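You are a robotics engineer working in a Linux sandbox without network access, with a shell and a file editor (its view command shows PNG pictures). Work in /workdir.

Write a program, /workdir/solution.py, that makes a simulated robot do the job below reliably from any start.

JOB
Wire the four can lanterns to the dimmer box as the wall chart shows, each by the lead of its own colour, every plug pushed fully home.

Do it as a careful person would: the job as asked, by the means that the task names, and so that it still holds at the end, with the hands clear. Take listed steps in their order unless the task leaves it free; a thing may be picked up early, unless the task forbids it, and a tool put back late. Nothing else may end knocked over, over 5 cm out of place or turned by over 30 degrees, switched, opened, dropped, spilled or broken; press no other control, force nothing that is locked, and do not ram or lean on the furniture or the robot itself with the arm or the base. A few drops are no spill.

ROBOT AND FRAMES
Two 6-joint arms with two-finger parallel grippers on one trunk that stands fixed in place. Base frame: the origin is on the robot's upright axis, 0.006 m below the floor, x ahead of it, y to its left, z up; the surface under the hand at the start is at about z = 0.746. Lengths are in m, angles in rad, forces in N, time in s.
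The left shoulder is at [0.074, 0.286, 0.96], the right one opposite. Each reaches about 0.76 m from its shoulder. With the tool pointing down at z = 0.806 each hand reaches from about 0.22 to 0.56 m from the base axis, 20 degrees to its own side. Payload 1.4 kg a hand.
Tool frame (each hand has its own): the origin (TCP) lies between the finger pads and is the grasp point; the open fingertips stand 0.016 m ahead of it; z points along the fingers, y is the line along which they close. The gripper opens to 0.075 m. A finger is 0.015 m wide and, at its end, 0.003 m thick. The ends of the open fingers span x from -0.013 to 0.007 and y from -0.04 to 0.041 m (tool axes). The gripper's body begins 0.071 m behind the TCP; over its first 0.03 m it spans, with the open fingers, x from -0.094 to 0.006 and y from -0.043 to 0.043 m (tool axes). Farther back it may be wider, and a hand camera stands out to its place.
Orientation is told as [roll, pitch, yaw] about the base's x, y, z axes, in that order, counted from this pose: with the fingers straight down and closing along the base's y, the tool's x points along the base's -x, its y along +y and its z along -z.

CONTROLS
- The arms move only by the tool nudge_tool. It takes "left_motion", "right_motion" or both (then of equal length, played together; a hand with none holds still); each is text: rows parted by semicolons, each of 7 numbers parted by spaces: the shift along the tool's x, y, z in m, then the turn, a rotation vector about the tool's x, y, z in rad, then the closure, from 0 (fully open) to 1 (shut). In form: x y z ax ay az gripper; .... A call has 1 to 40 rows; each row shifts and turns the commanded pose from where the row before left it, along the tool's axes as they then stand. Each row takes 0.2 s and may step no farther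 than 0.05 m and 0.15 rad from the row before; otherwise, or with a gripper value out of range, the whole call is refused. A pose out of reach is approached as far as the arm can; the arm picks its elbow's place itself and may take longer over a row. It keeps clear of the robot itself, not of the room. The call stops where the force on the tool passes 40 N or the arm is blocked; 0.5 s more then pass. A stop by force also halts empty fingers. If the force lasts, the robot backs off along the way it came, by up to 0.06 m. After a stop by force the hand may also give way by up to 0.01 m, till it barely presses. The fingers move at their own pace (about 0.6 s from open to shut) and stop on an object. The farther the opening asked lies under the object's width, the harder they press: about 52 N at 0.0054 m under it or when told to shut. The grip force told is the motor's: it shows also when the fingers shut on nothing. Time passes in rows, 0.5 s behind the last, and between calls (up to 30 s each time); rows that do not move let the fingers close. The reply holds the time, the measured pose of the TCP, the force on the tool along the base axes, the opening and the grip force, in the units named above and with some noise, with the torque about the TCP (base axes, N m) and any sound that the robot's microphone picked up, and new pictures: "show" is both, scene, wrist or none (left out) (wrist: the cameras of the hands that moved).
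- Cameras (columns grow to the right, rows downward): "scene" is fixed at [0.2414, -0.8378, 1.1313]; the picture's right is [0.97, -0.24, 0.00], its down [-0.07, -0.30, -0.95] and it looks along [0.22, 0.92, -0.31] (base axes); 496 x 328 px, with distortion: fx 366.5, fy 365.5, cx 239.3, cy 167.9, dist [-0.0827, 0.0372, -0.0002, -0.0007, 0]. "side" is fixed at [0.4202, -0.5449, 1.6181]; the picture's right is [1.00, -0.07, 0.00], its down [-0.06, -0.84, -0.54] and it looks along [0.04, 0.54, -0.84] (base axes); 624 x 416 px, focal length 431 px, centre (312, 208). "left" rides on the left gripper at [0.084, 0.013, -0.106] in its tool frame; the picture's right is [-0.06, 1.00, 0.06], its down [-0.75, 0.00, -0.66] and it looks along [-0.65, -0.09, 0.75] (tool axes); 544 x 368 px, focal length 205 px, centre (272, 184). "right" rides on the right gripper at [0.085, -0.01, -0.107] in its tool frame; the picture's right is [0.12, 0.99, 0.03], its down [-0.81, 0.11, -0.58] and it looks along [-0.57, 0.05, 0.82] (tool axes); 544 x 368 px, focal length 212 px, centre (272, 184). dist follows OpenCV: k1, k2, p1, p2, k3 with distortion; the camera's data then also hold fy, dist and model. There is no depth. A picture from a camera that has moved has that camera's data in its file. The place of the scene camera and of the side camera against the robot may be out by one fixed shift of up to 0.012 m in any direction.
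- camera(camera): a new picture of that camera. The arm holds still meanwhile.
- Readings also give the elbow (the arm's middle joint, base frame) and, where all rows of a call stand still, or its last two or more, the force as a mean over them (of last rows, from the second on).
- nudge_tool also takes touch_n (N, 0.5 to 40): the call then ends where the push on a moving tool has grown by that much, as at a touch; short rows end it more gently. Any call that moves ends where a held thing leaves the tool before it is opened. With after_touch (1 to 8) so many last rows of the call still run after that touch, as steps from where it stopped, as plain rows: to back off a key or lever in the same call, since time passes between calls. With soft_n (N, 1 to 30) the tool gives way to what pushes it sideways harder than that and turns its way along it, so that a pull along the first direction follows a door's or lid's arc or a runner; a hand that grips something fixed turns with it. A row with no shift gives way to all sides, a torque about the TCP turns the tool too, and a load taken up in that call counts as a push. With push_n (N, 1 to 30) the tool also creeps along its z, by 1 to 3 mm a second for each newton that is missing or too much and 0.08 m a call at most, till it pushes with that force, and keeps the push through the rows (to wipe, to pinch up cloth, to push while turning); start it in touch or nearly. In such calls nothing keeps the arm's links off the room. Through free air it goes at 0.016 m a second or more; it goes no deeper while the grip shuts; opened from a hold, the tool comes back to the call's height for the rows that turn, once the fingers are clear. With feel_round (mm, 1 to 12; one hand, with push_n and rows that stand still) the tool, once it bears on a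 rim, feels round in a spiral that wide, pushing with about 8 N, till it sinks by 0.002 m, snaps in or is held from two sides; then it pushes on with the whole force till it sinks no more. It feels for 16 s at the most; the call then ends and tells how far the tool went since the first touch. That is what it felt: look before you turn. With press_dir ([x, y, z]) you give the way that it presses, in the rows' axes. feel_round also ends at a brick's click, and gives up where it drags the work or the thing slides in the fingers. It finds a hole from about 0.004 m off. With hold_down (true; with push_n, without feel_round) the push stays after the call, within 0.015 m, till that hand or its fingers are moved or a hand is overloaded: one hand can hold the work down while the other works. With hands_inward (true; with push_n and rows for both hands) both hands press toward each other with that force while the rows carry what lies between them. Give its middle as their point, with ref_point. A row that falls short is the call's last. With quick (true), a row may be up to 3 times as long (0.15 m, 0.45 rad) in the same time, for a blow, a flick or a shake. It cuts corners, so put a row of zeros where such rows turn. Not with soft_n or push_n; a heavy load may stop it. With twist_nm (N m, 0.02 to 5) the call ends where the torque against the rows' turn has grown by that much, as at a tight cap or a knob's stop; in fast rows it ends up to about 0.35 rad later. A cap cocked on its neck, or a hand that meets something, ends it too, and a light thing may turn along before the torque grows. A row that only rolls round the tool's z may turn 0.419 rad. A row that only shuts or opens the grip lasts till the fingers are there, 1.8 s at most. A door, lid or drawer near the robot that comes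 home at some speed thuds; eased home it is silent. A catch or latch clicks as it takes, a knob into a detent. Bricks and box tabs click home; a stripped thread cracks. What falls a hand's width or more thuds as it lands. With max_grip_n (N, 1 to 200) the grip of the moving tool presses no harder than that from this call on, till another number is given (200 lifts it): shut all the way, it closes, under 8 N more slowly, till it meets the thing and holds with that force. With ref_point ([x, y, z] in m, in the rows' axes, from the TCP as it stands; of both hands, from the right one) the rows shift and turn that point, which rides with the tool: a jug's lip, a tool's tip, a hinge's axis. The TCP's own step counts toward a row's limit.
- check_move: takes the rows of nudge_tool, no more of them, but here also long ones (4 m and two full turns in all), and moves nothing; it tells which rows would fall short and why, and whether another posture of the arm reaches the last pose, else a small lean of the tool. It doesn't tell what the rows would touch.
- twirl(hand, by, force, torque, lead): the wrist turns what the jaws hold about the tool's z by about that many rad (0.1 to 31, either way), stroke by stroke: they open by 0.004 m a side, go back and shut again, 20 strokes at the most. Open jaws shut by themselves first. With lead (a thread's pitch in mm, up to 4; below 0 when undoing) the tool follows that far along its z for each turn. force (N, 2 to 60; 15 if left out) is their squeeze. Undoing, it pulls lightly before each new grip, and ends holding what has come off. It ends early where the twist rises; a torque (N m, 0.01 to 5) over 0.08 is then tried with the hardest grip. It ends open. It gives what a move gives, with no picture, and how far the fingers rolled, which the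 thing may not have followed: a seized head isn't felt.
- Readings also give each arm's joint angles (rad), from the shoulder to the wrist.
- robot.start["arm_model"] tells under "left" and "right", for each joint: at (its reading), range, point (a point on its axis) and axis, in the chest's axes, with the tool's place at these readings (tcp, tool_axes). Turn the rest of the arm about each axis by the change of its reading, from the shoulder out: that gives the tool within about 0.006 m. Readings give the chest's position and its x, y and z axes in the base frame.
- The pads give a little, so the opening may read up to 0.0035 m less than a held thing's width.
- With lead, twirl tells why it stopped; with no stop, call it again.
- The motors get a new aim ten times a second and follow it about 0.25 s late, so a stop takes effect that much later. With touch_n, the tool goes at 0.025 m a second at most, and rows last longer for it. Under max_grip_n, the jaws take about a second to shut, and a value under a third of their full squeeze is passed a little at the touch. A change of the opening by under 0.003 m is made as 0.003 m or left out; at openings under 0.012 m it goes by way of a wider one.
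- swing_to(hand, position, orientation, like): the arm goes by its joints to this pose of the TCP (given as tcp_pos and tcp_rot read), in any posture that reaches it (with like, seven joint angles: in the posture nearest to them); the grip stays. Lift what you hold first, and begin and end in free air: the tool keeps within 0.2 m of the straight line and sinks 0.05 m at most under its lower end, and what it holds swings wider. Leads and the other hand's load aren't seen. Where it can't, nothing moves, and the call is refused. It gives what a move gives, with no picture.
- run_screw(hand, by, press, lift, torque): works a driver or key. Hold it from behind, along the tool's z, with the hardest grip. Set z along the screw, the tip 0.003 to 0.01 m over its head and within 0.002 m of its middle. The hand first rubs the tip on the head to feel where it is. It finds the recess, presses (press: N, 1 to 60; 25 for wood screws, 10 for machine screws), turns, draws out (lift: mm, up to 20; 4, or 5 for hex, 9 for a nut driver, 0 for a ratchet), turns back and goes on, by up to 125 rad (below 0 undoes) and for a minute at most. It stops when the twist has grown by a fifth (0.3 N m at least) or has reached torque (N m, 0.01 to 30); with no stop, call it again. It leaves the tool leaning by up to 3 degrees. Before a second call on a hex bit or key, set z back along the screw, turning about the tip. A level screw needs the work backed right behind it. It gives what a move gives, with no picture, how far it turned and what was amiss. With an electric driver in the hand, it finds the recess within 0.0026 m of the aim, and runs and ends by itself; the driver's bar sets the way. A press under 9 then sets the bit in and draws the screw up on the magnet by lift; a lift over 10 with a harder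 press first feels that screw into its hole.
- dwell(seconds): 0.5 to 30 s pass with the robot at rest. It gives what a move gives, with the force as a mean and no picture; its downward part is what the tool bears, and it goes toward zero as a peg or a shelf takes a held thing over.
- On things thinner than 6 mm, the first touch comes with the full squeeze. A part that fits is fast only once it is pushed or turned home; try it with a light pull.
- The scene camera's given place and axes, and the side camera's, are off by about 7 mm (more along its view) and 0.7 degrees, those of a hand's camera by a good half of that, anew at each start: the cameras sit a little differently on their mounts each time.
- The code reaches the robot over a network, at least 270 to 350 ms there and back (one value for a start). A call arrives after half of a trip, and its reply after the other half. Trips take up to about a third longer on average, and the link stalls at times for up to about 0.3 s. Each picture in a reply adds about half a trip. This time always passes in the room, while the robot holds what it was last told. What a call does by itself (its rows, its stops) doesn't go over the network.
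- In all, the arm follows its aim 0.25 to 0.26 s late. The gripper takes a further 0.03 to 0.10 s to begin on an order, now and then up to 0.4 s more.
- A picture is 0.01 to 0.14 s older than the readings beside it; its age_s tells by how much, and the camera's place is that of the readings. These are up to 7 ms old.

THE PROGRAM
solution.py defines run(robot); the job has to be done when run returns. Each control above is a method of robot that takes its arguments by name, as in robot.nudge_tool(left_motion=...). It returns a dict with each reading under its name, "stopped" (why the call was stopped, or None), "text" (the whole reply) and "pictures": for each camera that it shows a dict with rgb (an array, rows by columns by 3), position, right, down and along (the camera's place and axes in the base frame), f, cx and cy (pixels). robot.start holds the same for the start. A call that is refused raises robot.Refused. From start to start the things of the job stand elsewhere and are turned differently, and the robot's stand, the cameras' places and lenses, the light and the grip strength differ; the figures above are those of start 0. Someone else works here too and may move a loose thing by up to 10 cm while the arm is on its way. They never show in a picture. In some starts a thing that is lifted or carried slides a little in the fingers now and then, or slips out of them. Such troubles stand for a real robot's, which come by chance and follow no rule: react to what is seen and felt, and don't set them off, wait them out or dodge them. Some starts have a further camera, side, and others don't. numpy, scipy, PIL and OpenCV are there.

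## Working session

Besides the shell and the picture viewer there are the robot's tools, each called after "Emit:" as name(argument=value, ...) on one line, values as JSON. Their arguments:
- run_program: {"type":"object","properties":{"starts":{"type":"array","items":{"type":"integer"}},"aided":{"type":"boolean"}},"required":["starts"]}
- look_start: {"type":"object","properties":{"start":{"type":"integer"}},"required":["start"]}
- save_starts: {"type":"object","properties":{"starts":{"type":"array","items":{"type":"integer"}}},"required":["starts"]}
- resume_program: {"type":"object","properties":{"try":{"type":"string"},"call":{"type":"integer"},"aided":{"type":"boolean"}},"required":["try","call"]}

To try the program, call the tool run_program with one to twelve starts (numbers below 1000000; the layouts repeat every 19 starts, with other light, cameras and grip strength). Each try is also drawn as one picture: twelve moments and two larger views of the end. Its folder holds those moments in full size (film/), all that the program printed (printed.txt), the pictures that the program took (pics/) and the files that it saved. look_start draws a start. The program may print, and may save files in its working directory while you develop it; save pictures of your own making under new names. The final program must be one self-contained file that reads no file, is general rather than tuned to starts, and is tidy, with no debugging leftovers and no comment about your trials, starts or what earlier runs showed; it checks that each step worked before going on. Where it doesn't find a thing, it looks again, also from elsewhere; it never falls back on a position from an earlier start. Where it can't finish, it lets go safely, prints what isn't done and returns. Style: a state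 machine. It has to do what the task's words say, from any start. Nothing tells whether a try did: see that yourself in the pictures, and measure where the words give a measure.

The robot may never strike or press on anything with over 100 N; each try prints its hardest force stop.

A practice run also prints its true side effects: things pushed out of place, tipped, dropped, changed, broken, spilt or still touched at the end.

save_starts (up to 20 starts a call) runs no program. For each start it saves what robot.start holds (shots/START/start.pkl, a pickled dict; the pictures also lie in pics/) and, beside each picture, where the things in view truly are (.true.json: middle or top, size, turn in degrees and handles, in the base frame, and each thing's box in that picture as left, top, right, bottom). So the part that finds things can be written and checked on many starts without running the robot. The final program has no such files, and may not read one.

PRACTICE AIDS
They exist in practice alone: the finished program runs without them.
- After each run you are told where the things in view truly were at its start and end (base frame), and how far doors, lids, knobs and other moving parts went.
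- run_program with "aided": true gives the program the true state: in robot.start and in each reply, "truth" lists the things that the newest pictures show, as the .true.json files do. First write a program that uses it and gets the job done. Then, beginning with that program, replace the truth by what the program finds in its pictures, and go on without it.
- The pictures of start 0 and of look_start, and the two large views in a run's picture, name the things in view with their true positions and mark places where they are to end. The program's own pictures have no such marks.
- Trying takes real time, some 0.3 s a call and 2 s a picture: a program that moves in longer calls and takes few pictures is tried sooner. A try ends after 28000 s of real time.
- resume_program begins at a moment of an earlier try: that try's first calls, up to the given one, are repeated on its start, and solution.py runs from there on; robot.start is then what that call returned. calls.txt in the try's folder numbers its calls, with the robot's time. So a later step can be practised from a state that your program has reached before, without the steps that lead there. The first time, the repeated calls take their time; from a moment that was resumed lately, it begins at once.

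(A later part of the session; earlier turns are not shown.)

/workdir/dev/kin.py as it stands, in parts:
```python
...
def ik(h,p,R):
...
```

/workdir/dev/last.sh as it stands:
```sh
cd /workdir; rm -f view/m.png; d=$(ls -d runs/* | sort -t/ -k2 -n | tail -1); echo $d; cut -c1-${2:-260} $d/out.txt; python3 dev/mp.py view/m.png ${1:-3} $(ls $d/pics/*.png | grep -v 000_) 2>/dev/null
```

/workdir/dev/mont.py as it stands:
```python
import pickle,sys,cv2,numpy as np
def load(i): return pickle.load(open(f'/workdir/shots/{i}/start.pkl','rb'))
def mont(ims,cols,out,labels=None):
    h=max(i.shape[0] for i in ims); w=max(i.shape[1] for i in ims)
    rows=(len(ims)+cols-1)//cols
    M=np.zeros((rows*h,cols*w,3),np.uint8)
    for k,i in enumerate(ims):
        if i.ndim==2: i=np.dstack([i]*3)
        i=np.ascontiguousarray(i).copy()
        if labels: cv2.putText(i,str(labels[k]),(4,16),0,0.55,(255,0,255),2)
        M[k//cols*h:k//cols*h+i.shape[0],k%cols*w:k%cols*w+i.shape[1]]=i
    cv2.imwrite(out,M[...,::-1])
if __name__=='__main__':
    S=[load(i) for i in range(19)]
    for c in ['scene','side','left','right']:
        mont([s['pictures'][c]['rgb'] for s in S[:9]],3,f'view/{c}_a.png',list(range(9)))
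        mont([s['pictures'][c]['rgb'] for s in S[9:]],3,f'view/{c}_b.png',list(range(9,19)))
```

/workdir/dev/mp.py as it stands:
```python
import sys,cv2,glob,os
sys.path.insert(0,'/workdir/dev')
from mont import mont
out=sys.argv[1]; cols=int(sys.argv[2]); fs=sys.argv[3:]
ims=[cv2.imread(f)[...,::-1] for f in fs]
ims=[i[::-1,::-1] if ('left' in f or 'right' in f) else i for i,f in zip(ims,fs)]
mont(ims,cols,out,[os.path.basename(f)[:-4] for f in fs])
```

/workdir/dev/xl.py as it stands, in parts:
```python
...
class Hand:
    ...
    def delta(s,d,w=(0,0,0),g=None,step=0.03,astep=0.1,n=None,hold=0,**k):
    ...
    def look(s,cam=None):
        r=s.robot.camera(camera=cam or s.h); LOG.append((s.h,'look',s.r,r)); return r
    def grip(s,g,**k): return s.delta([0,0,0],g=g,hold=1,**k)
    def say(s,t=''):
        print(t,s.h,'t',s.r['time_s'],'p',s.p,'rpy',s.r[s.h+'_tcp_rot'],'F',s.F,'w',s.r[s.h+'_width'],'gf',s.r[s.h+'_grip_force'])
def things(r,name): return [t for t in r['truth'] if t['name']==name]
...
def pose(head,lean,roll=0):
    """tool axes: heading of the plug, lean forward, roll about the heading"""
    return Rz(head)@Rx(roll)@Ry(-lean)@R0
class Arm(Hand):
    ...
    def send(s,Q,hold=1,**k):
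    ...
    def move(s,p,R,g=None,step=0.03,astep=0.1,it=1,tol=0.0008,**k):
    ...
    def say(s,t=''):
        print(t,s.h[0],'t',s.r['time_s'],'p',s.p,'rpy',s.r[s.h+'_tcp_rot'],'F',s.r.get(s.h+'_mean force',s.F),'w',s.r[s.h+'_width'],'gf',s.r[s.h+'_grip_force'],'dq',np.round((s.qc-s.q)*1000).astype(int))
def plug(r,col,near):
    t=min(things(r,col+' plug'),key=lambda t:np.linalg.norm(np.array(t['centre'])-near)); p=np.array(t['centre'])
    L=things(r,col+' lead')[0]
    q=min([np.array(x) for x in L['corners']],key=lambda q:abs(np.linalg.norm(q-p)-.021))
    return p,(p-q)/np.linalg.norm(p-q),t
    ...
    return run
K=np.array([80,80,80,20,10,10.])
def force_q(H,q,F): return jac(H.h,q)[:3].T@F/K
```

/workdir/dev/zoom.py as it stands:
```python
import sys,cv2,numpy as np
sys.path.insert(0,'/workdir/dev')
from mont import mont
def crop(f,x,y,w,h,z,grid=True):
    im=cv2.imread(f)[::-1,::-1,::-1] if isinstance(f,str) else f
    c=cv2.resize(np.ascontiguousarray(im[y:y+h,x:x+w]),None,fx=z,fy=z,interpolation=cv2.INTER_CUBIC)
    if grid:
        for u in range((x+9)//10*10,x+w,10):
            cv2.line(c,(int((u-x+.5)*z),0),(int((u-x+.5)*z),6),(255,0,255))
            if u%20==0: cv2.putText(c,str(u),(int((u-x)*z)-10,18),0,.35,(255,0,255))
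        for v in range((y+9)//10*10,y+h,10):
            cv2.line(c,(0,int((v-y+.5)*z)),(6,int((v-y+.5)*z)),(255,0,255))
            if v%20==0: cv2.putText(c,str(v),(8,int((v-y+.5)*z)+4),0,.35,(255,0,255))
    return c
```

View /workdir/view/m.png

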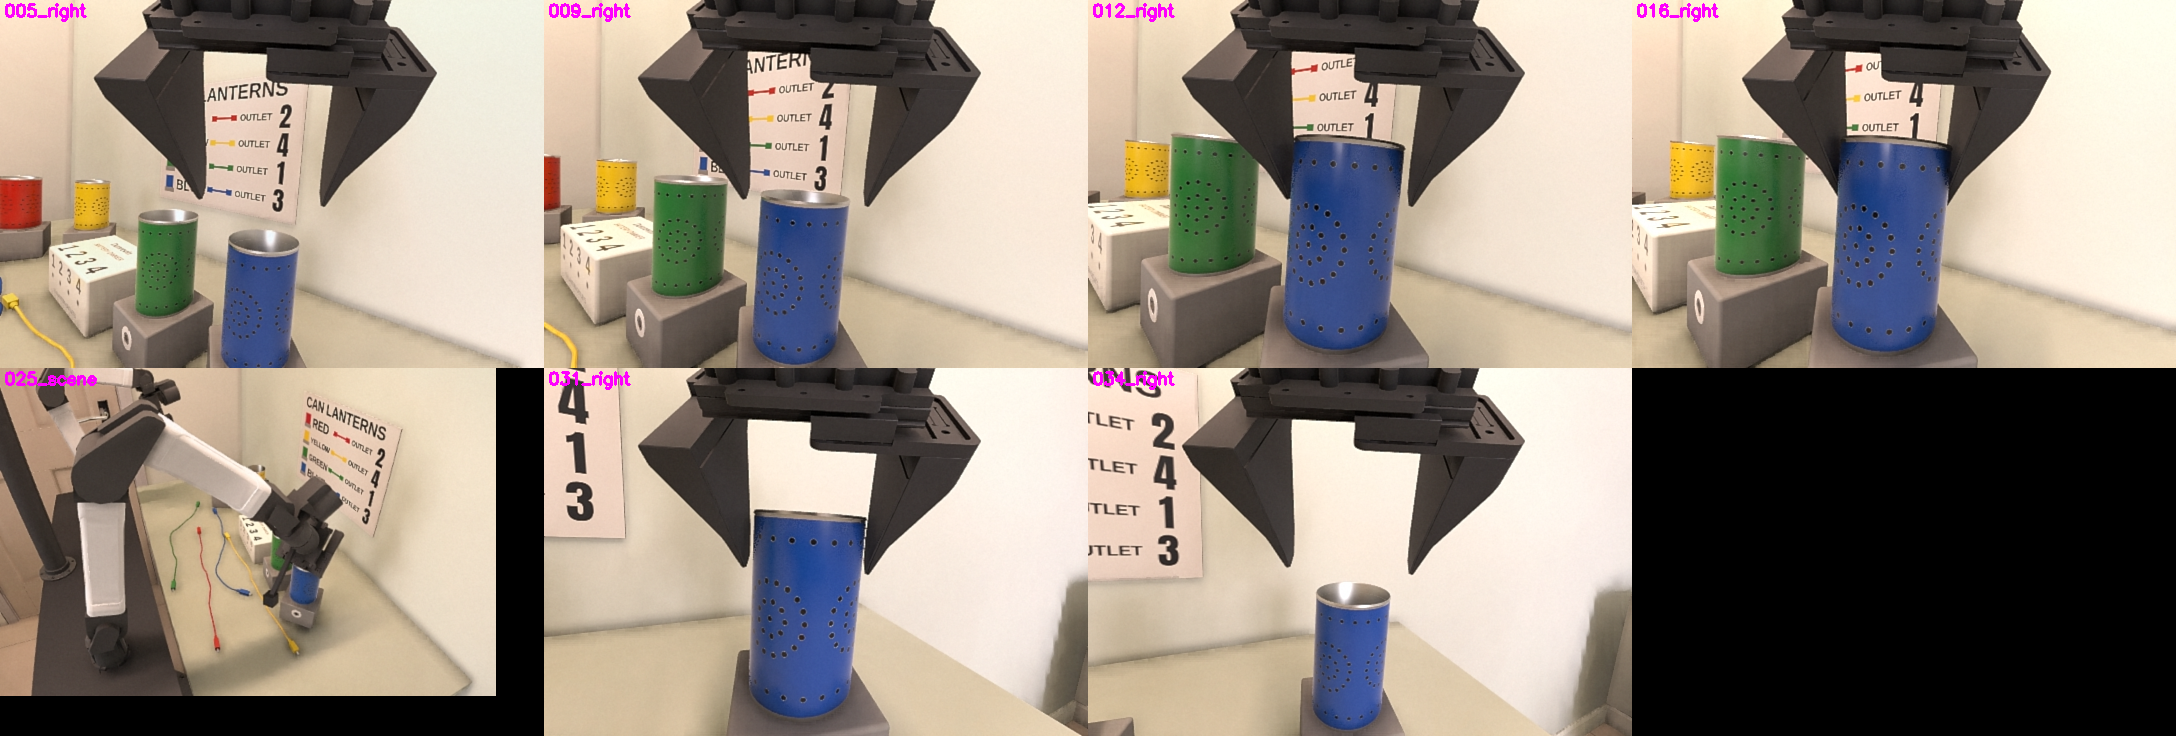

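```bash
cd /workdir; sed -i 's/^K=np.array(\[80,80,80,20,10,10.\])/K=np.array([80,80,80,13,10,10.])/' dev/xl.py
cat > solution.py <<'E'
import sys; sys.path.insert(0,'/workdir/dev')
from xl import *
@quiet
def run(robot):
    t0=time.time()
    H=Arm(robot,'right'); L=Arm(robot,'left'); H.b*=0.85; ln=0.85
    hd=np.radians(-9); ax=np.array([np.cos(hd),np.sin(hd),0]); u=np.array([-ax[1],ax[0],0]); Z=np.array([0,0,1.])
    S=np.array([.503,-.148,.745+0.0355])-ax*0.0415
    def rel():
        r=H.r; p,a,t=plug(r,'blue',H.p); l=things(r,'green can lantern')[0]
        e=p+ax*0.023-S; print('   tip rel',np.round(1000*np.array([e@ax,e@u,e[2]]),1),t['tilt'],l['centre'],l['yaw'],l['tilt'],H.F,np.round((H.qc-H.q)*1000)); return e
    L.look(); H.delta([0,0,0]); H.say(); e=rel()
    p0=H.p-e; R=pose(hd,ln)
    qp=H.q; k=0
    for c in range(14):
        Q=[]
        for i in range(2):
            k+=1; r=0.0005+0.002*k/32; a=k*np.pi/4
            q=ik('right',p0+ax*0.0005+r*(np.cos(a)*u+np.sin(a)*Z),R)
            Q.append(q+H.b*np.sign(q-qp)+force_q(H,q,ax*3.5)); qp=q
        H.send(Q,hold=0); d=(H.p-p0); print(np.round(1000*r*np.array([np.cos(a),np.sin(a)]),1),np.round(1000*np.array([d@ax,d@u,d[2]]),1),end=''); rel()
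        if d@ax>0.003: break
    p0=H.p
    for F in (5,6,7,8,9,10,11):
        d=np.clip((H.p-p0)@ax,-0.001,0.01)
        q=ik('right',p0+ax*(d+0.001),R)
        H.send([q+force_q(H,q,ax*F)],hold=1); print(F,H.p,end=''); rel()
    H.look(); L.look()
E
```

```text
(no output)
```

Emit:
resume_program(try="011_start11", call=30, aided=true)

```text
start 11: the program ran to its end; ended at 62 s after 16 calls; force stops 0; side effects: blue lead b is still touched; picture: runs/015_start11/film.png
truly, at the start (base frame, m): green lead middle [0.288, 0.159, 0.748]; green plug middle [0.405, 0.346, 0.751], turned -137.0 degrees; green plug middle [0.22, -0.054, 0.751], turned -100.0 degrees; red lead middle [0.313, -0.053, 0.748]; red plug middle [0.359, 0.172, 0.751], turned -40.0 degrees; red plug middle [0.268, -0.279, 0.751], turned -55.0 degrees; blue lead middle [0.398, 0.051, 0.748]; blue plug middle [0.448, 0.271, 0.751], turned -100.0 degrees; blue plug middle [0.388, -0.155, 0.751], turned -102.0 degrees; yellow lead middle [0.43, -0.126, 0.748]; yellow plug middle [0.435, 0.104, 0.751], turned -112.0 degrees; yellow plug middle [0.425, -0.356, 0.751], turned -105.0 degrees; green can lantern middle [0.503, -0.148, 0.83], turned -99.0 degrees; dimmer box middle [0.517, 0.018, 0.784], turned -96.0 degrees; blue can lantern middle [0.501, -0.279, 0.83], turned -46.0 degrees; red can lantern middle [0.504, 0.323, 0.83], turned -117.0 degrees
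truly, at the end (base frame, m): green lead middle [0.288, 0.159, 0.748]; green plug middle [0.22, -0.054, 0.751], turned -100.0 degrees; red lead middle [0.313, -0.053, 0.748]; red plug middle [0.268, -0.279, 0.751], turned -55.0 degrees; blue lead middle [0.396, 0.045, 0.755]; blue plug middle [0.443, -0.14, 0.784], turned 105.0 degrees; yellow lead middle [0.43, -0.126, 0.748]; yellow plug middle [0.425, -0.356, 0.751], turned -105.0 degrees; green can lantern middle [0.504, -0.149, 0.83], turned -98.0 degrees; dimmer box middle [0.517, 0.018, 0.784], turned -96.0 degrees; blue can lantern middle [0.501, -0.279, 0.83], turned -46.0 degrees; yellow can lantern middle [0.595, 0.229, 0.83], turned -126.0 degrees; red can lantern middle [0.504, 0.323, 0.83], turned -117.0 degrees
```

```bash
bash /workdir/dev/last.sh 3 600
```

```text
runs/015_start11
 r t 46.0 p [ 0.4236 -0.1347  0.7872] rpy [-0.007, -0.846, -0.148] F [-2.97, -2.16, 1.79] w 0.0111 gf 55.3 dq [  5  13 -18  13  -9  -8]
   tip rel [-4.2 -0.8  0.5] 90 [0.503, -0.148, 0.83] -99.0 0 [-2.2 -1.5  0.9] [  5.  13. -18.  13.  -9.  -8.]
[0.  0.6] [1.5 0.  3.4]   tip rel [-0.7  2.8  3.5] 90 [0.503, -0.148, 0.83] -100.0 0 [-3.   2.6 -0.2] [-18. -13.  -2. -50.   8. -10.]
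[-0.8  0. ] [ 2.7 -2.1  3.4]   tip rel [1.7 0.2 3.5] 91 [0.503, -0.148, 0.83] -100.0 0 [-4.2  0.2  2.7] [-14.  17.  -2. -49.   5.  -9.]
[-0.  -0.9] [ 2.5 -1.1  3.5]   tip rel [1.7 0.2 3.5] 91 [0.503, -0.148, 0.83] -100.0 0 [-5.6 -3.   3.6] [ -1.  20. -28. -27.  28.   9.]
[ 1. -0.] [ 2.6 -0.6  4.1]   tip rel [1.7 0.2 3.5] 90 [0.503, -0.148, 0.83] -100.0 0 [-4.  -1.1 -1. ] [  1.  -9. -26. -30.  30.  12.]
[0.  1.1] [ 3.  -1.8  3.8]   tip rel [1.7 0.2 3.5] 91 [0.503, -0.148, 0.83] -100.0 0 [-1.7  2.6 -1.2] [-13. -15.  -0. -51.   5.  -8.]
5 [ 0.431  -0.1372  0.7904]   tip rel [1.7 0.2 3.5] 91 [0.503, -0.148, 0.83] -100.0 0 [-5.8  1.8 -0.1] [-20. -10. -29. -38.  20.  -7.]
6 [ 0.4314 -0.1373  0.7906]   tip rel [1.7 0.2 3.5] 91 [0.503, -0.148, 0.83] -100.0 0 [-5.7  1.5 -0.3] [-23. -10. -33. -51.  27.  -7.]
7 [ 0.4318 -0.1374  0.7908]   tip rel [1.7 0.2 3.5] 91 [0.503, -0.148, 0.83] -100.0 0 [-8.6  0.4 -1.8] [-25. -11. -37. -61.  35.  -7.]
8 [ 0.432  -0.1375  0.7907]   tip rel [1.7 0.2 3.5] 91 [0.503, -0.148, 0.83] -100.0 0 [-8.4  0.4 -0.2] [-28. -12. -42. -72.  42.  -9.]
9 [ 0.4325 -0.1376  0.791 ]   tip rel [1.7 0.2 3.5] 90 [0.503, -0.148, 0.83] -100.0 0 [-9.9  1.1 -0.6] [-30. -13. -41. -93.  49. -10.]
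10 [ 0.4328 -0.1379  0.7912]   tip rel [1.7 0.2 3.5] 90 [0.503, -0.148, 0.83] -100.0 0 [-11.4   0.6  -0.4] [ -32.  -13.  -45. -106.   57.  -10.]
11 [ 0.434  -0.1397  0.7913]   tip rel [ 4.  -1.5  3.5] 90 [0.504, -0.149, 0.83] -98.0 0 [-10.9   0.3  -0.5] [ -30.  -15.  -48. -120.   63.  -13.]
```

```bash
cd /workdir; cat > /tmp/a.py <<'E'
import sys,glob; sys.path.insert(0,'dev')
from zoom import *
r=sorted(glob.glob('runs/015_start11/pics/*right.png'));l=sorted(glob.glob('runs/015_start11/pics/*left.png'))
g=lambda i:(255*(i/255.)**0.6).astype(np.uint8)
mont([g(crop(r[-1],220,150,80,70,7)),g(crop(l[-1],160,110,160,140,3.5)),g(crop('runs/008_start11/pics/034_right.png',215,135,80,70,7))],3,'view/m.png')
E
python3 /tmp/a.py
```

```text
(no output)
```

View /workdir/view/m.png

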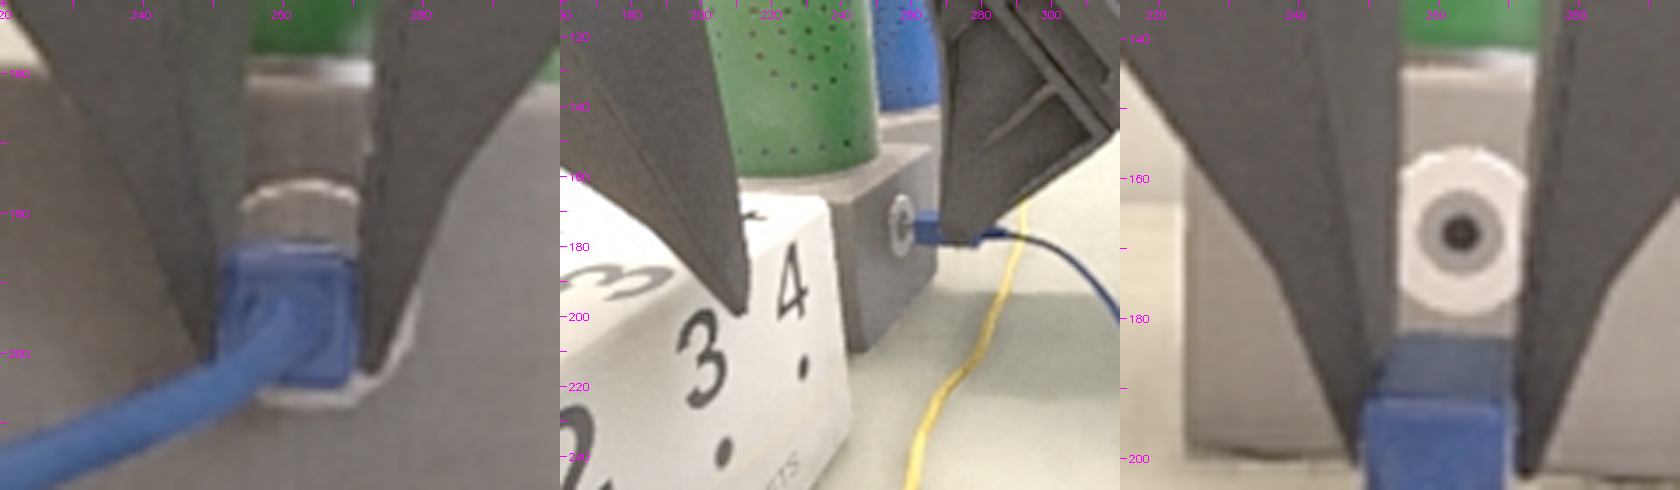

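```bash
cd /workdir; tail -22 runs/015_start11/calls.txt | tr '\n' ';'; cp runs/015_start11/log.pkl dev/resume.pkl
cat > solution.py <<'E'
import sys; sys.path.insert(0,'/workdir/dev')
from xl import *
@quiet
def run(robot):
    t0=time.time()
    H=Arm(robot,'right'); L=Arm(robot,'left'); H.b*=0.85; L.b*=0.7; ln=0.85
    hd=np.radians(-9); ax=np.array([np.cos(hd),np.sin(hd),0]); u=np.array([-ax[1],ax[0],0]); Z=np.array([0,0,1.])
    S=np.array([.503,-.148,.745+0.039])-ax*0.0415
    def rel(A=H):
        r=A.r; p,a,t=plug(r,'blue',H.p); l=things(r,'green can lantern')[0]
        e=p+ax*0.023-S; print('   tip rel',np.round(1000*np.array([e@ax,e@u,e[2]]),1),t['tilt'],l['centre'],l['yaw'],l['tilt'],H.F,np.round((H.qc-H.q)*1000)); return e
    L.look()
    C=np.array([.503,-.148,.915]); RL=pose(-0.95,1.15)
    L.move([0.42,0.0,0.97],RL,g=1); L.say()
    L.move(C+[0,0,0.03],RL,it=2,step=0.015); L.say(); rel(L)
    for z in (0.01,0.005,0,-0.005,-0.01):
        L.move(C+[0,0,z],RL,step=0.003); L.say()
        if L.F[2]>4.5: break
    q=L.q; L.send([q+force_q(L,q,-Z*f) for f in (5,10,15,18)]); L.say(); rel(L); L.look(); L.look('scene'); L.look('side')
    p0=H.p; R=pose(hd,ln)
    for F in (6,8,10,11,12,13,14,15,16,18,20,22):
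        d=np.clip((H.p-p0)@ax,-0.001,0.01)
        q=ik('right',p0+ax*(d+0.001),R)
        H.send([q+force_q(H,q,ax*F)],hold=1); print(F,H.p,end=''); rel()
    H.look(); L.look('scene')
    H.send([H.q]); rel(); H.grip(0.7); rel(); H.move(H.p-ax*0.02+Z*0.04,R); rel(); H.look()
E
```

```text
25 38.8 s camera;26 40.2 s nudge_tool;27 41.5 s nudge_tool;28 41.8 s camera;29 43.2 s nudge_tool;30 44.4 s nudge_tool;31 44.8 s camera;32 46.0 s nudge_tool;33 47.3 s nudge_tool;34 48.5 s nudge_tool;35 49.8 s nudge_tool;36 51.0 s nudge_tool;37 52.2 s nudge_tool;38 53.5 s nudge_tool;39 54.7 s nudge_tool;40 56.0 s nudge_tool;41 57.3 s nudge_tool;42 58.5 s nudge_tool;43 59.8 s nudge_tool;44 61.0 s nudge_tool;45 61.3 s camera;46 61.8 s camera;
```

```bash
cd /workdir && cat solution.py && echo ------- && cat dev/xl.py && echo ------- && cat dev/kin.py && cat dev/last.sh && ls runs
```

```text
import sys; sys.path.insert(0,'/workdir/dev')
from xl import *
@quiet
def run(robot):
    t0=time.time()
    H=Arm(robot,'right'); L=Arm(robot,'left'); H.b*=0.85; L.b*=0.7; ln=0.85
    hd=np.radians(-9); ax=np.array([np.cos(hd),np.sin(hd),0]); u=np.array([-ax[1],ax[0],0]); Z=np.array([0,0,1.])
    S=np.array([.503,-.148,.745+0.039])-ax*0.0415
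    def rel(A=H):
        r=A.r; p,a,t=plug(r,'blue',H.p); l=things(r,'green can lantern')[0]
        e=p+ax*0.023-S; print('   tip rel',np.round(1000*np.array([e@ax,e@u,e[2]]),1),t['tilt'],l['centre'],l['yaw'],l['tilt'],H.F,np.round((H.qc-H.q)*1000)); return e
    L.look()
    C=np.array([.503,-.148,.915]); RL=pose(-0.95,1.15)
    L.move([0.42,0.0,0.97],RL,g=1); L.say()
    L.move(C+[0,0,0.03],RL,it=2,step=0.015); L.say(); rel(L)
    for z in (0.01,0.005,0,-0.005,-0.01):
        L.move(C+[0,0,z],RL,step=0.003); L.say()
        if L.F[2]>4.5: break
    q=L.q; L.send([q+force_q(L,q,-Z*f) for f in (5,10,15,18)]); L.say(); rel(L); L.look(); L.look('scene'); L.look('side')
    p0=H.p; R=pose(hd,ln)
    for F in (6,8,10,11,12,13,14,15,16,18,20,22):
        d=np.clip((H.p-p0)@ax,-0.001,0.01)
        q=ik('right',p0+ax*(d+0.001),R)
        H.send([q+force_q(H,q,ax*F)],hold=1); print(F,H.p,end=''); rel()
    H.look(); L.look('scene')
    H.send([H.q]); rel(); H.grip(0.7); rel(); H.move(H.p-ax*0.02+Z*0.04,R); rel(); H.look()
-------
"""experiment helpers"""
import numpy as np, time, os, pickle
from scipy.spatial.transform import Rotation as Rot
np.set_printoptions(precision=4,suppress=True,linewidth=200)
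R0=np.diag([-1.,1,-1])
def rot(rpy): return Rot.from_euler('xyz',rpy).as_matrix()@R0
def rpy(R): return Rot.from_matrix(R@R0).as_euler('xyz')
def rv(R): return Rot.from_matrix(R).as_rotvec()
def ex(v): return Rot.from_rotvec(v).as_matrix()
LOG=[]
class Hand:
    def __init__(s,robot,h):
        s.robot=robot;s.h=h;s.r=robot.start
        s.g=1.0 if s.r[h+'_grip_force']>5 else max(0,1-s.r[h+'_width']/0.075)
    @property
    def p(s): return np.array(s.r[s.h+'_tcp_pos'])
    @property
    def R(s): return rot(s.r[s.h+'_tcp_rot'])
    @property
    def F(s): return np.array(s.r[s.h+'_wrist_force'])
    def rows(s,rows,show='none',**k):
        txt=';'.join(' '.join('%.5f'%v for v in r) for r in rows)
        s.r=s.robot.nudge_tool(**{s.h+'_motion':txt},show=show,**k)
        LOG.append((s.h,rows,k,s.r))
        x=s.extra()
        if x: print('   !',x)
        return s.r
    def extra(s):
        std=('time_s','left_','right_','chest','left joints','right joints','pictures')
        return [l for l in s.r['text'].split('\n') if not l.startswith(std) or l.split(':')[0].split('_',1)[-1] not in ('s','tcp_pos','tcp_rot','wrist_force','moment','width','grip_force','joint angles','elbow') and l.startswith(('left_','right_'))]
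    def delta(s,d,w=(0,0,0),g=None,step=0.03,astep=0.1,n=None,hold=0,**k):
        if g is not None: s.g=g
        d=np.array(d,float);w=np.array(w,float)
        n=n or int(max(np.linalg.norm(d)/step,np.linalg.norm(w)/astep))+1
        rows=[];Rc=s.R
        for i in range(n):
            rows.append([*(Rc.T@d/n),*(w/n),s.g]); Rc=Rc@ex(w/n)
        rows+=[[0]*6+[s.g]]*hold
        return s.rows(rows,**k)
    def go(s,p,R,it=1,tol=0.001,show='none',**k):
        if np.ndim(R)==1: R=rot(R)
        for i in range(it):
            e=np.array(p)-s.p; w=rv(s.R.T@R)
            if i and np.linalg.norm(e)<tol and np.linalg.norm(w)<0.02: break
            r=s.delta(e,w,**k)
        if show!='none': return s.look()
        return s.r
    def look(s,cam=None):
        r=s.robot.camera(camera=cam or s.h); LOG.append((s.h,'look',s.r,r)); return r
    def grip(s,g,**k): return s.delta([0,0,0],g=g,hold=1,**k)
    def say(s,t=''):
        print(t,s.h,'t',s.r['time_s'],'p',s.p,'rpy',s.r[s.h+'_tcp_rot'],'F',s.F,'w',s.r[s.h+'_width'],'gf',s.r[s.h+'_grip_force'])
def things(r,name): return [t for t in r['truth'] if t['name']==name]
def save(): pickle.dump(LOG,open('log.pkl','wb'))
from kin import *
def pose(head,lean,roll=0):
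    """tool axes: heading of the plug, lean forward, roll about the heading"""
    return Rz(head)@Rx(roll)@Ry(-lean)@R0
class Arm(Hand):
    def __init__(s,robot,h):
        Hand.__init__(s,robot,h); s.sync()
        s.b=np.array([9,17,16,17,15,12])*1e-3; s.bias=np.zeros(6)
        f='/workdir/dev/resume.pkl'
        if s.r['time_s']>0 and os.path.exists(f):
            for e in pickle.load(open(f,'rb')):
                if e[0]==h and e[1]=='cmd' and e[2]<=s.r['time_s']+0.3: s.cp,s.cR,s.g=e[3]
    def sync(s): s.cp,s.cR=s.p,s.R
    @property
    def q(s): return ik(s.h,s.p,s.R)
    @property
    def qc(s): return ik(s.h,s.cp,s.cR)
    def rows(s,rows,**k):
        r=Hand.rows(s,rows,**k)
        for x in rows: s.cp=s.cp+s.cR@x[:3]; s.cR=s.cR@ex(x[3:6])
        if 'now the measured' in r['text']: s.sync()
        LOG.append((s.h,'cmd',r['time_s'],(s.cp,s.cR,s.g)))
        return r
    def extra(s): return [l for l in Hand.extra(s) if 'mean force' not in l]
    def send(s,Q,hold=1,**k):
        rows=[];p,R=s.cp,s.cR
        for q in Q:
            p1,R1,_,_=fk(s.h,q)
            w=rv(R.T@R1); m=int(max(np.linalg.norm(p1-p)/0.049,np.linalg.norm(w)/0.149))+1
            d=(p1-p)/m
            for i in range(m): rows.append([*(R.T@d),*(w/m),s.g]); R=R@ex(w/m)
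            p,R=p1,R1
        rows+=[[0]*6+[s.g]]*hold
        for i in range(0,len(rows),40): r=s.rows(rows[i:i+40],**k)
        return r
    def move(s,p,R,g=None,step=0.03,astep=0.1,it=1,tol=0.0008,**k):
        if g is not None: s.g=g
        p=np.array(p,float)
        for t in range(it):
            p0,R0_=s.p,s.R; w=rv(R0_.T@R)
            if t and np.linalg.norm(p-p0)<tol and np.linalg.norm(w)<0.015: break
            n=int(max(np.linalg.norm(p-p0)/step,np.linalg.norm(w)/astep))+1
            qp=s.q; off=s.qc-qp; Q=[]
            for i in range(1,n+1):
                q=ik(s.h,p0+(p-p0)*i/n,R0_@ex(w*i/n))
                assert q is not None and (q>LO).all() and (q<HI).all(),('unreachable',q)
                d=q-qp; want=s.bias+np.sign(d)*s.b
                if t: want=np.where(np.sign(d)*(off-want)>0,off,want)
                off=np.where(abs(d)>0.0015,want,off); Q.append(q+off); qp=q
            r=s.send(Q,**k)
            if r['stopped']: break
        return s.r
    def say(s,t=''):
        print(t,s.h[0],'t',s.r['time_s'],'p',s.p,'rpy',s.r[s.h+'_tcp_rot'],'F',s.r.get(s.h+'_mean force',s.F),'w',s.r[s.h+'_width'],'gf',s.r[s.h+'_grip_force'],'dq',np.round((s.qc-s.q)*1000).astype(int))
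def plug(r,col,near):
    t=min(things(r,col+' plug'),key=lambda t:np.linalg.norm(np.array(t['centre'])-near)); p=np.array(t['centre'])
    L=things(r,col+' lead')[0]
    q=min([np.array(x) for x in L['corners']],key=lambda q:abs(np.linalg.norm(q-p)-.021))
    return p,(p-q)/np.linalg.norm(p-q),t
def quiet(f):
    def run(robot):
        import sys,traceback
        o=sys.stdout; sys.stdout=open('out.txt','w',buffering=1)
        try: f(robot)
        except Exception: traceback.print_exc(file=sys.stdout)
        finally: save(); sys.stdout=o
    return run
K=np.array([80,80,80,13,10,10.])
def force_q(H,q,F): return jac(H.h,q)[:3].T@F/K
-------
import numpy as np
from scipy.spatial.transform import Rotation as Rot
def Rz(a): c,s=np.cos(a),np.sin(a); return np.array([[c,-s,0],[s,c,0],[0,0,1.]])
def Ry(a): c,s=np.cos(a),np.sin(a); return np.array([[c,0,s],[0,1.,0],[-s,0,c]])
def Rx(a): c,s=np.cos(a),np.sin(a); return np.array([[1.,0,0],[0,c,-s],[0,s,c]])
TOOL=np.array([[0,0,1.],[0,1,0],[-1,0,0]])
SG={'left':-1,'right':1}
LO=np.array([-2.583,-1.536,0.035,-1.536,0.035,-2.059]);HI=np.array([3.019,2.059,3.054,1.536,3.107,2.059])
def q6(q): return np.delete(np.array(q),2)
def fk(h,q):
    s=SG[h]; P=[];A=[]
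    p=np.array([0.06,-0.3*s,0.96]);R=Rz(s*q[0]);P.append(p);A.append([0,0,s])
    p=p+R@[0.02,0,0];P.append(p);A.append(R[:,1]);R=R@Ry(q[1])
    p=p+R@[0,0,0.264];P.append(p);A.append(R[:,1]);R=R@Ry(q[2]-np.pi/2)
    p=p+R@[0.245,0,0.06];P.append(p);A.append(R[:,1]);R=R@Ry(q[3])
    p=p+R@[0.074,0,0];P.append(p);A.append(-s*R[:,2]);R=R@Rz(-s*(q[4]-np.pi/2))
    P.append(p);A.append(s*R[:,0]);R=R@Rx(s*q[5])
    p=p+R@[0.1663,0,-0.044]
    return p,R@TOOL,np.array(P),np.array(A)
def jac(h,q):
    p,R,P,A=fk(h,q); return np.hstack([np.cross(A,p-P),A]).T
def ik(h,p,R):
    s=SG[h]; M=R@TOOL.T
    W=p-M@[0.1663,0,-0.044]-[0.06,-0.3*s,0.96]
    a=np.arctan2(W[1],W[0]); N=Rz(-a)@M
    yaw=np.arcsin(np.clip(N[1,0],-1,1)); pit=np.arctan2(-N[2,0],N[0,0]); roll=np.arctan2(-N[1,2],N[1,1])
    x=np.hypot(W[0],W[1])-0.02-0.074*np.cos(pit); z=W[2]+0.074*np.sin(pit)
    l1=0.264;l2=np.hypot(.245,.06);d=np.hypot(x,z)
    c=(d*d-l1*l1-l2*l2)/(2*l1*l2)
    if abs(c)>1: return None
    e=np.arccos(c); q1=np.arctan2(x,z)-np.arctan2(l2*np.sin(e),l1+l2*c)
    q2=e+np.arctan2(.06,.245)
    return np.array([s*a,q1,q2,pit-q1-(q2-np.pi/2),np.pi/2-s*yaw,s*roll])
def margin(h,p,R):
    q=ik(h,np.array(p),R)
    return -9 if q is None else min((q-LO).min(),(HI-q).min())
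cd /workdir; rm -f view/m.png; d=$(ls -d runs/* | sort -t/ -k2 -n | tail -1); echo $d; cut -c1-${2:-260} $d/out.txt; python3 dev/mp.py view/m.png ${1:-3} $(ls $d/pics/*.png | grep -v 000_) 2>/dev/null
002_start4
003_start11
006_start11
007_start11
008_start11
009_start11
010_start11
011_start11
012_start11
013_start11
014_start11
015_start11
```

Emit:
resume_program(try="015_start11", call=37, aided=true)

```text
start 11: the program ran to its end; ended at 138 s after 35 calls; force stops 0; side effects: lantern green is still touched; blue lead b was dropped, not set down; picture: runs/016_start11/film.png
truly, at the start (base frame, m): green lead middle [0.288, 0.159, 0.748]; green plug middle [0.405, 0.346, 0.751], turned -137.0 degrees; green plug middle [0.22, -0.054, 0.751], turned -100.0 degrees; red lead middle [0.313, -0.053, 0.748]; red plug middle [0.359, 0.172, 0.751], turned -40.0 degrees; red plug middle [0.268, -0.279, 0.751], turned -55.0 degrees; blue lead middle [0.398, 0.051, 0.748]; blue plug middle [0.448, 0.271, 0.751], turned -100.0 degrees; blue plug middle [0.388, -0.155, 0.751], turned -102.0 degrees; yellow lead middle [0.43, -0.126, 0.748]; yellow plug middle [0.435, 0.104, 0.751], turned -112.0 degrees; yellow plug middle [0.425, -0.356, 0.751], turned -105.0 degrees; green can lantern middle [0.503, -0.148, 0.83], turned -99.0 degrees; dimmer box middle [0.517, 0.018, 0.784], turned -96.0 degrees; blue can lantern middle [0.501, -0.279, 0.83], turned -46.0 degrees; red can lantern middle [0.504, 0.323, 0.83], turned -117.0 degrees
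truly, at the end (base frame, m): green lead middle [0.288, 0.159, 0.748]; green plug middle [0.22, -0.054, 0.751], turned -100.0 degrees; red lead middle [0.313, -0.053, 0.748]; red plug middle [0.359, 0.172, 0.751], turned -40.0 degrees; red plug middle [0.268, -0.279, 0.751], turned -55.0 degrees; blue lead middle [0.418, 0.029, 0.748]; blue plug middle [0.445, 0.257, 0.751], turned -99.0 degrees; blue plug middle [0.439, -0.195, 0.751], turned -60.0 degrees; yellow lead middle [0.43, -0.126, 0.748]; yellow plug middle [0.435, 0.104, 0.751], turned 151.0 degrees; yellow plug middle [0.425, -0.356, 0.751], turned -118.0 degrees; green can lantern middle [0.52, -0.153, 0.83], turned -99.0 degrees; blue can lantern middle [0.501, -0.279, 0.83], turned -46.0 degrees; dimmer box middle [0.517, 0.018, 0.784], turned -96.0 degrees; red can lantern middle [0.504, 0.323, 0.83], turned -117.0 degrees; yellow can lantern middle [0.595, 0.229, 0.83], turned -126.0 degrees
```

```bash
cd /workdir && bash dev/last.sh
```

```text
runs/016_start11
 l t 55.2 p [ 0.4215 -0.0049  0.9624] rpy [-0.019, -1.15, -0.958] F [ 3.7 -1.   0.5] w 0.0 gf 41.9 dq [  8 -46  17  11  38  14]
   ! ['left hand out of reach, approached as far as the arm can: row 7 (row 7: the arm would meet the other arm; short by 0.011 m and 0.0 rad)']
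   ! ['left hand out of reach, approached as far as the arm can: row 1 (row 1: the arm would meet the other arm; short by 0.012 m and 0.0 rad)']
 l t 58.5 p [ 0.4627 -0.0843  0.9555] rpy [-0.005, -1.168, -0.983] F [-4.1  4.   0.2] w 0.0 gf 42.1 dq [ 122  559 -825  298  189   77]
   tip rel [1.7 0.2 0. ] 91 [0.503, -0.148, 0.83] -100.0 0 [-0.4  3.  -0.2] [-13. -15.   0. -51.   5.  -8.]
 l t 65.9 p [ 0.4396 -0.0269  0.9514] rpy [-0.197, -1.148, -0.813] F [-3.5  3.2  0.3] w 0.0 gf 42.6 dq [ 165  473 -609  125  226   93]
 l t 77.8 p [ 0.4407 -0.0284  0.9474] rpy [-0.239, -1.148, -0.764] F [-4.   2.2 -0.3] w 0.0 gf 42.2 dq [ 165  466 -604  132  224   87]
 l t 89.7 p [ 0.4392 -0.0272  0.9405] rpy [-0.23, -1.143, -0.777] F [-4.   2.8 -0.6] w 0.0 gf 41.6 dq [ 166  466 -612  133  227   88]
 l t 101.5 p [ 0.4388 -0.0277  0.9351] rpy [-0.232, -1.145, -0.77] F [-4.1  2.9  1. ] w 0.0 gf 42.6 dq [ 163  464 -618  145  220   84]
 l t 113.5 p [ 0.4384 -0.0287  0.9317] rpy [-0.218, -1.147, -0.784] F [-2.9  3.4 -0.2] w 0.0 gf 42.0 dq [ 159  465 -618  146  215   84]
 l t 115.9 p [0.3345 0.1438 0.8452] rpy [-0.3, -0.749, -0.752] F [-0.1 -1.9  1.4] w 0.0 gf 41.9 dq [ 331  359 -307 -161  259  339]
   tip rel [1.7 0.2 0. ] 91 [0.503, -0.148, 0.83] -100.0 0 [-0.4  3.  -0.2] [-13. -15.   0. -51.   5.  -8.]
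6 [ 0.4316 -0.1373  0.7904]   tip rel [1.7 0.2 0. ] 91 [0.503, -0.148, 0.83] -100.0 0 [-7.3 -0.9 -0.9] [-20. -11. -32. -48.  34.  -5.]
8 [ 0.4321 -0.1376  0.7906]   tip rel [1.7 0.2 0. ] 91 [0.503, -0.148, 0.83] -100.0 0 [-8.3  0.6 -1.1] [-26. -13. -42. -70.  45.  -7.]
10 [ 0.4326 -0.1379  0.7911]   tip rel [1.7 0.2 0. ] 91 [0.503, -0.148, 0.83] -100.0 0 [-10.    1.1  -1.2] [ -31.  -14.  -45. -104.   59.   -8.]
11 [ 0.4337 -0.1401  0.7911]   tip rel [ 4.  -1.5  0. ] 91 [0.504, -0.149, 0.83] -98.0 0 [-10.1  -0.9  -1.2] [ -30.  -15.  -51. -113.   63.   -9.]
12 [ 0.443  -0.1425  0.7965]   tip rel [13.3 -3.   6. ] 91 [0.516, -0.152, 0.833] -97.0 4 [-7.  -0.2 -1. ] [ -18.  -13.  -41. -125.   70.  -10.]
13 [ 0.4517 -0.1444  0.8007]   tip rel [22.5 -3.6 10. ] 92 [0.528, -0.155, 0.834] -97.0 8 [-8.3 -0.9 -1.1] [ -20.   -7.  -47. -129.   64.  -14.]
14 [ 0.4533 -0.1442  0.802 ]   tip rel [23.5 -3.5 11. ] 92 [0.53, -0.155, 0.835] -97.0 9 [-8.6 -0.8 -0.1] [ -22.   -8.  -49. -136.   71.   -9.]
15 [ 0.4556 -0.1444  0.8036]   tip rel [26.5 -3.  13. ] 93 [0.533, -0.155, 0.835] -98.0 11 [-7.9 -0.3 -1. ] [ -23.  -10.  -49. -145.   74.  -10.]
16 [ 0.4603 -0.1444  0.807 ]   tip rel [31.4 -2.2 16. ] 94 [0.54, -0.156, 0.836] -99.0 14 [-8.4 -0.2 -1.5] [ -21.  -11.  -51. -136.   79.   -8.]
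18 [ 0.4847 -0.1455  0.8281]   tip rel [56.4 -0.3 40. ] 100 [0.575, -0.162, 0.837] -99.0 35 [-6.4 -0.3  1.4] [-13. -15. -29. -88.  46.  -7.]
20 [ 0.5043 -0.146   0.8492]   tip rel [76.2  2.9 63. ] 105 [0.564, -0.16, 0.838] -99.0 28 [-1.7  2.  -2.3] [ -9. -17. -22. -21.  22.  -5.]
22 [ 0.5101 -0.1452  0.8558]   tip rel [81.   4.6 69. ] 107 [0.565, -0.16, 0.838] -99.0 29 [-2.3  0.8 -2.1] [-13. -21. -15. -35.  25.  -5.]
   tip rel [82.   4.8 70. ] 107 [0.565, -0.16, 0.838] -99.0 29 [-0.4  1.5  0.8] [-2. -1.  1. -1.  0. -2.]
   tip rel [  8.6 -56.4 -33. ] 90 [0.546, -0.157, 0.837] -99.0 17 [-0.4  0.9  1. ] [-3. -0. -0. -5.  1. -1.]
   tip rel [  8.6 -56.4 -33. ] 90 [0.52, -0.153, 0.83] -99.0 0 [-2.6  0.3 -3.4] [-11. -23. -26. -23. -14. -12.]
```

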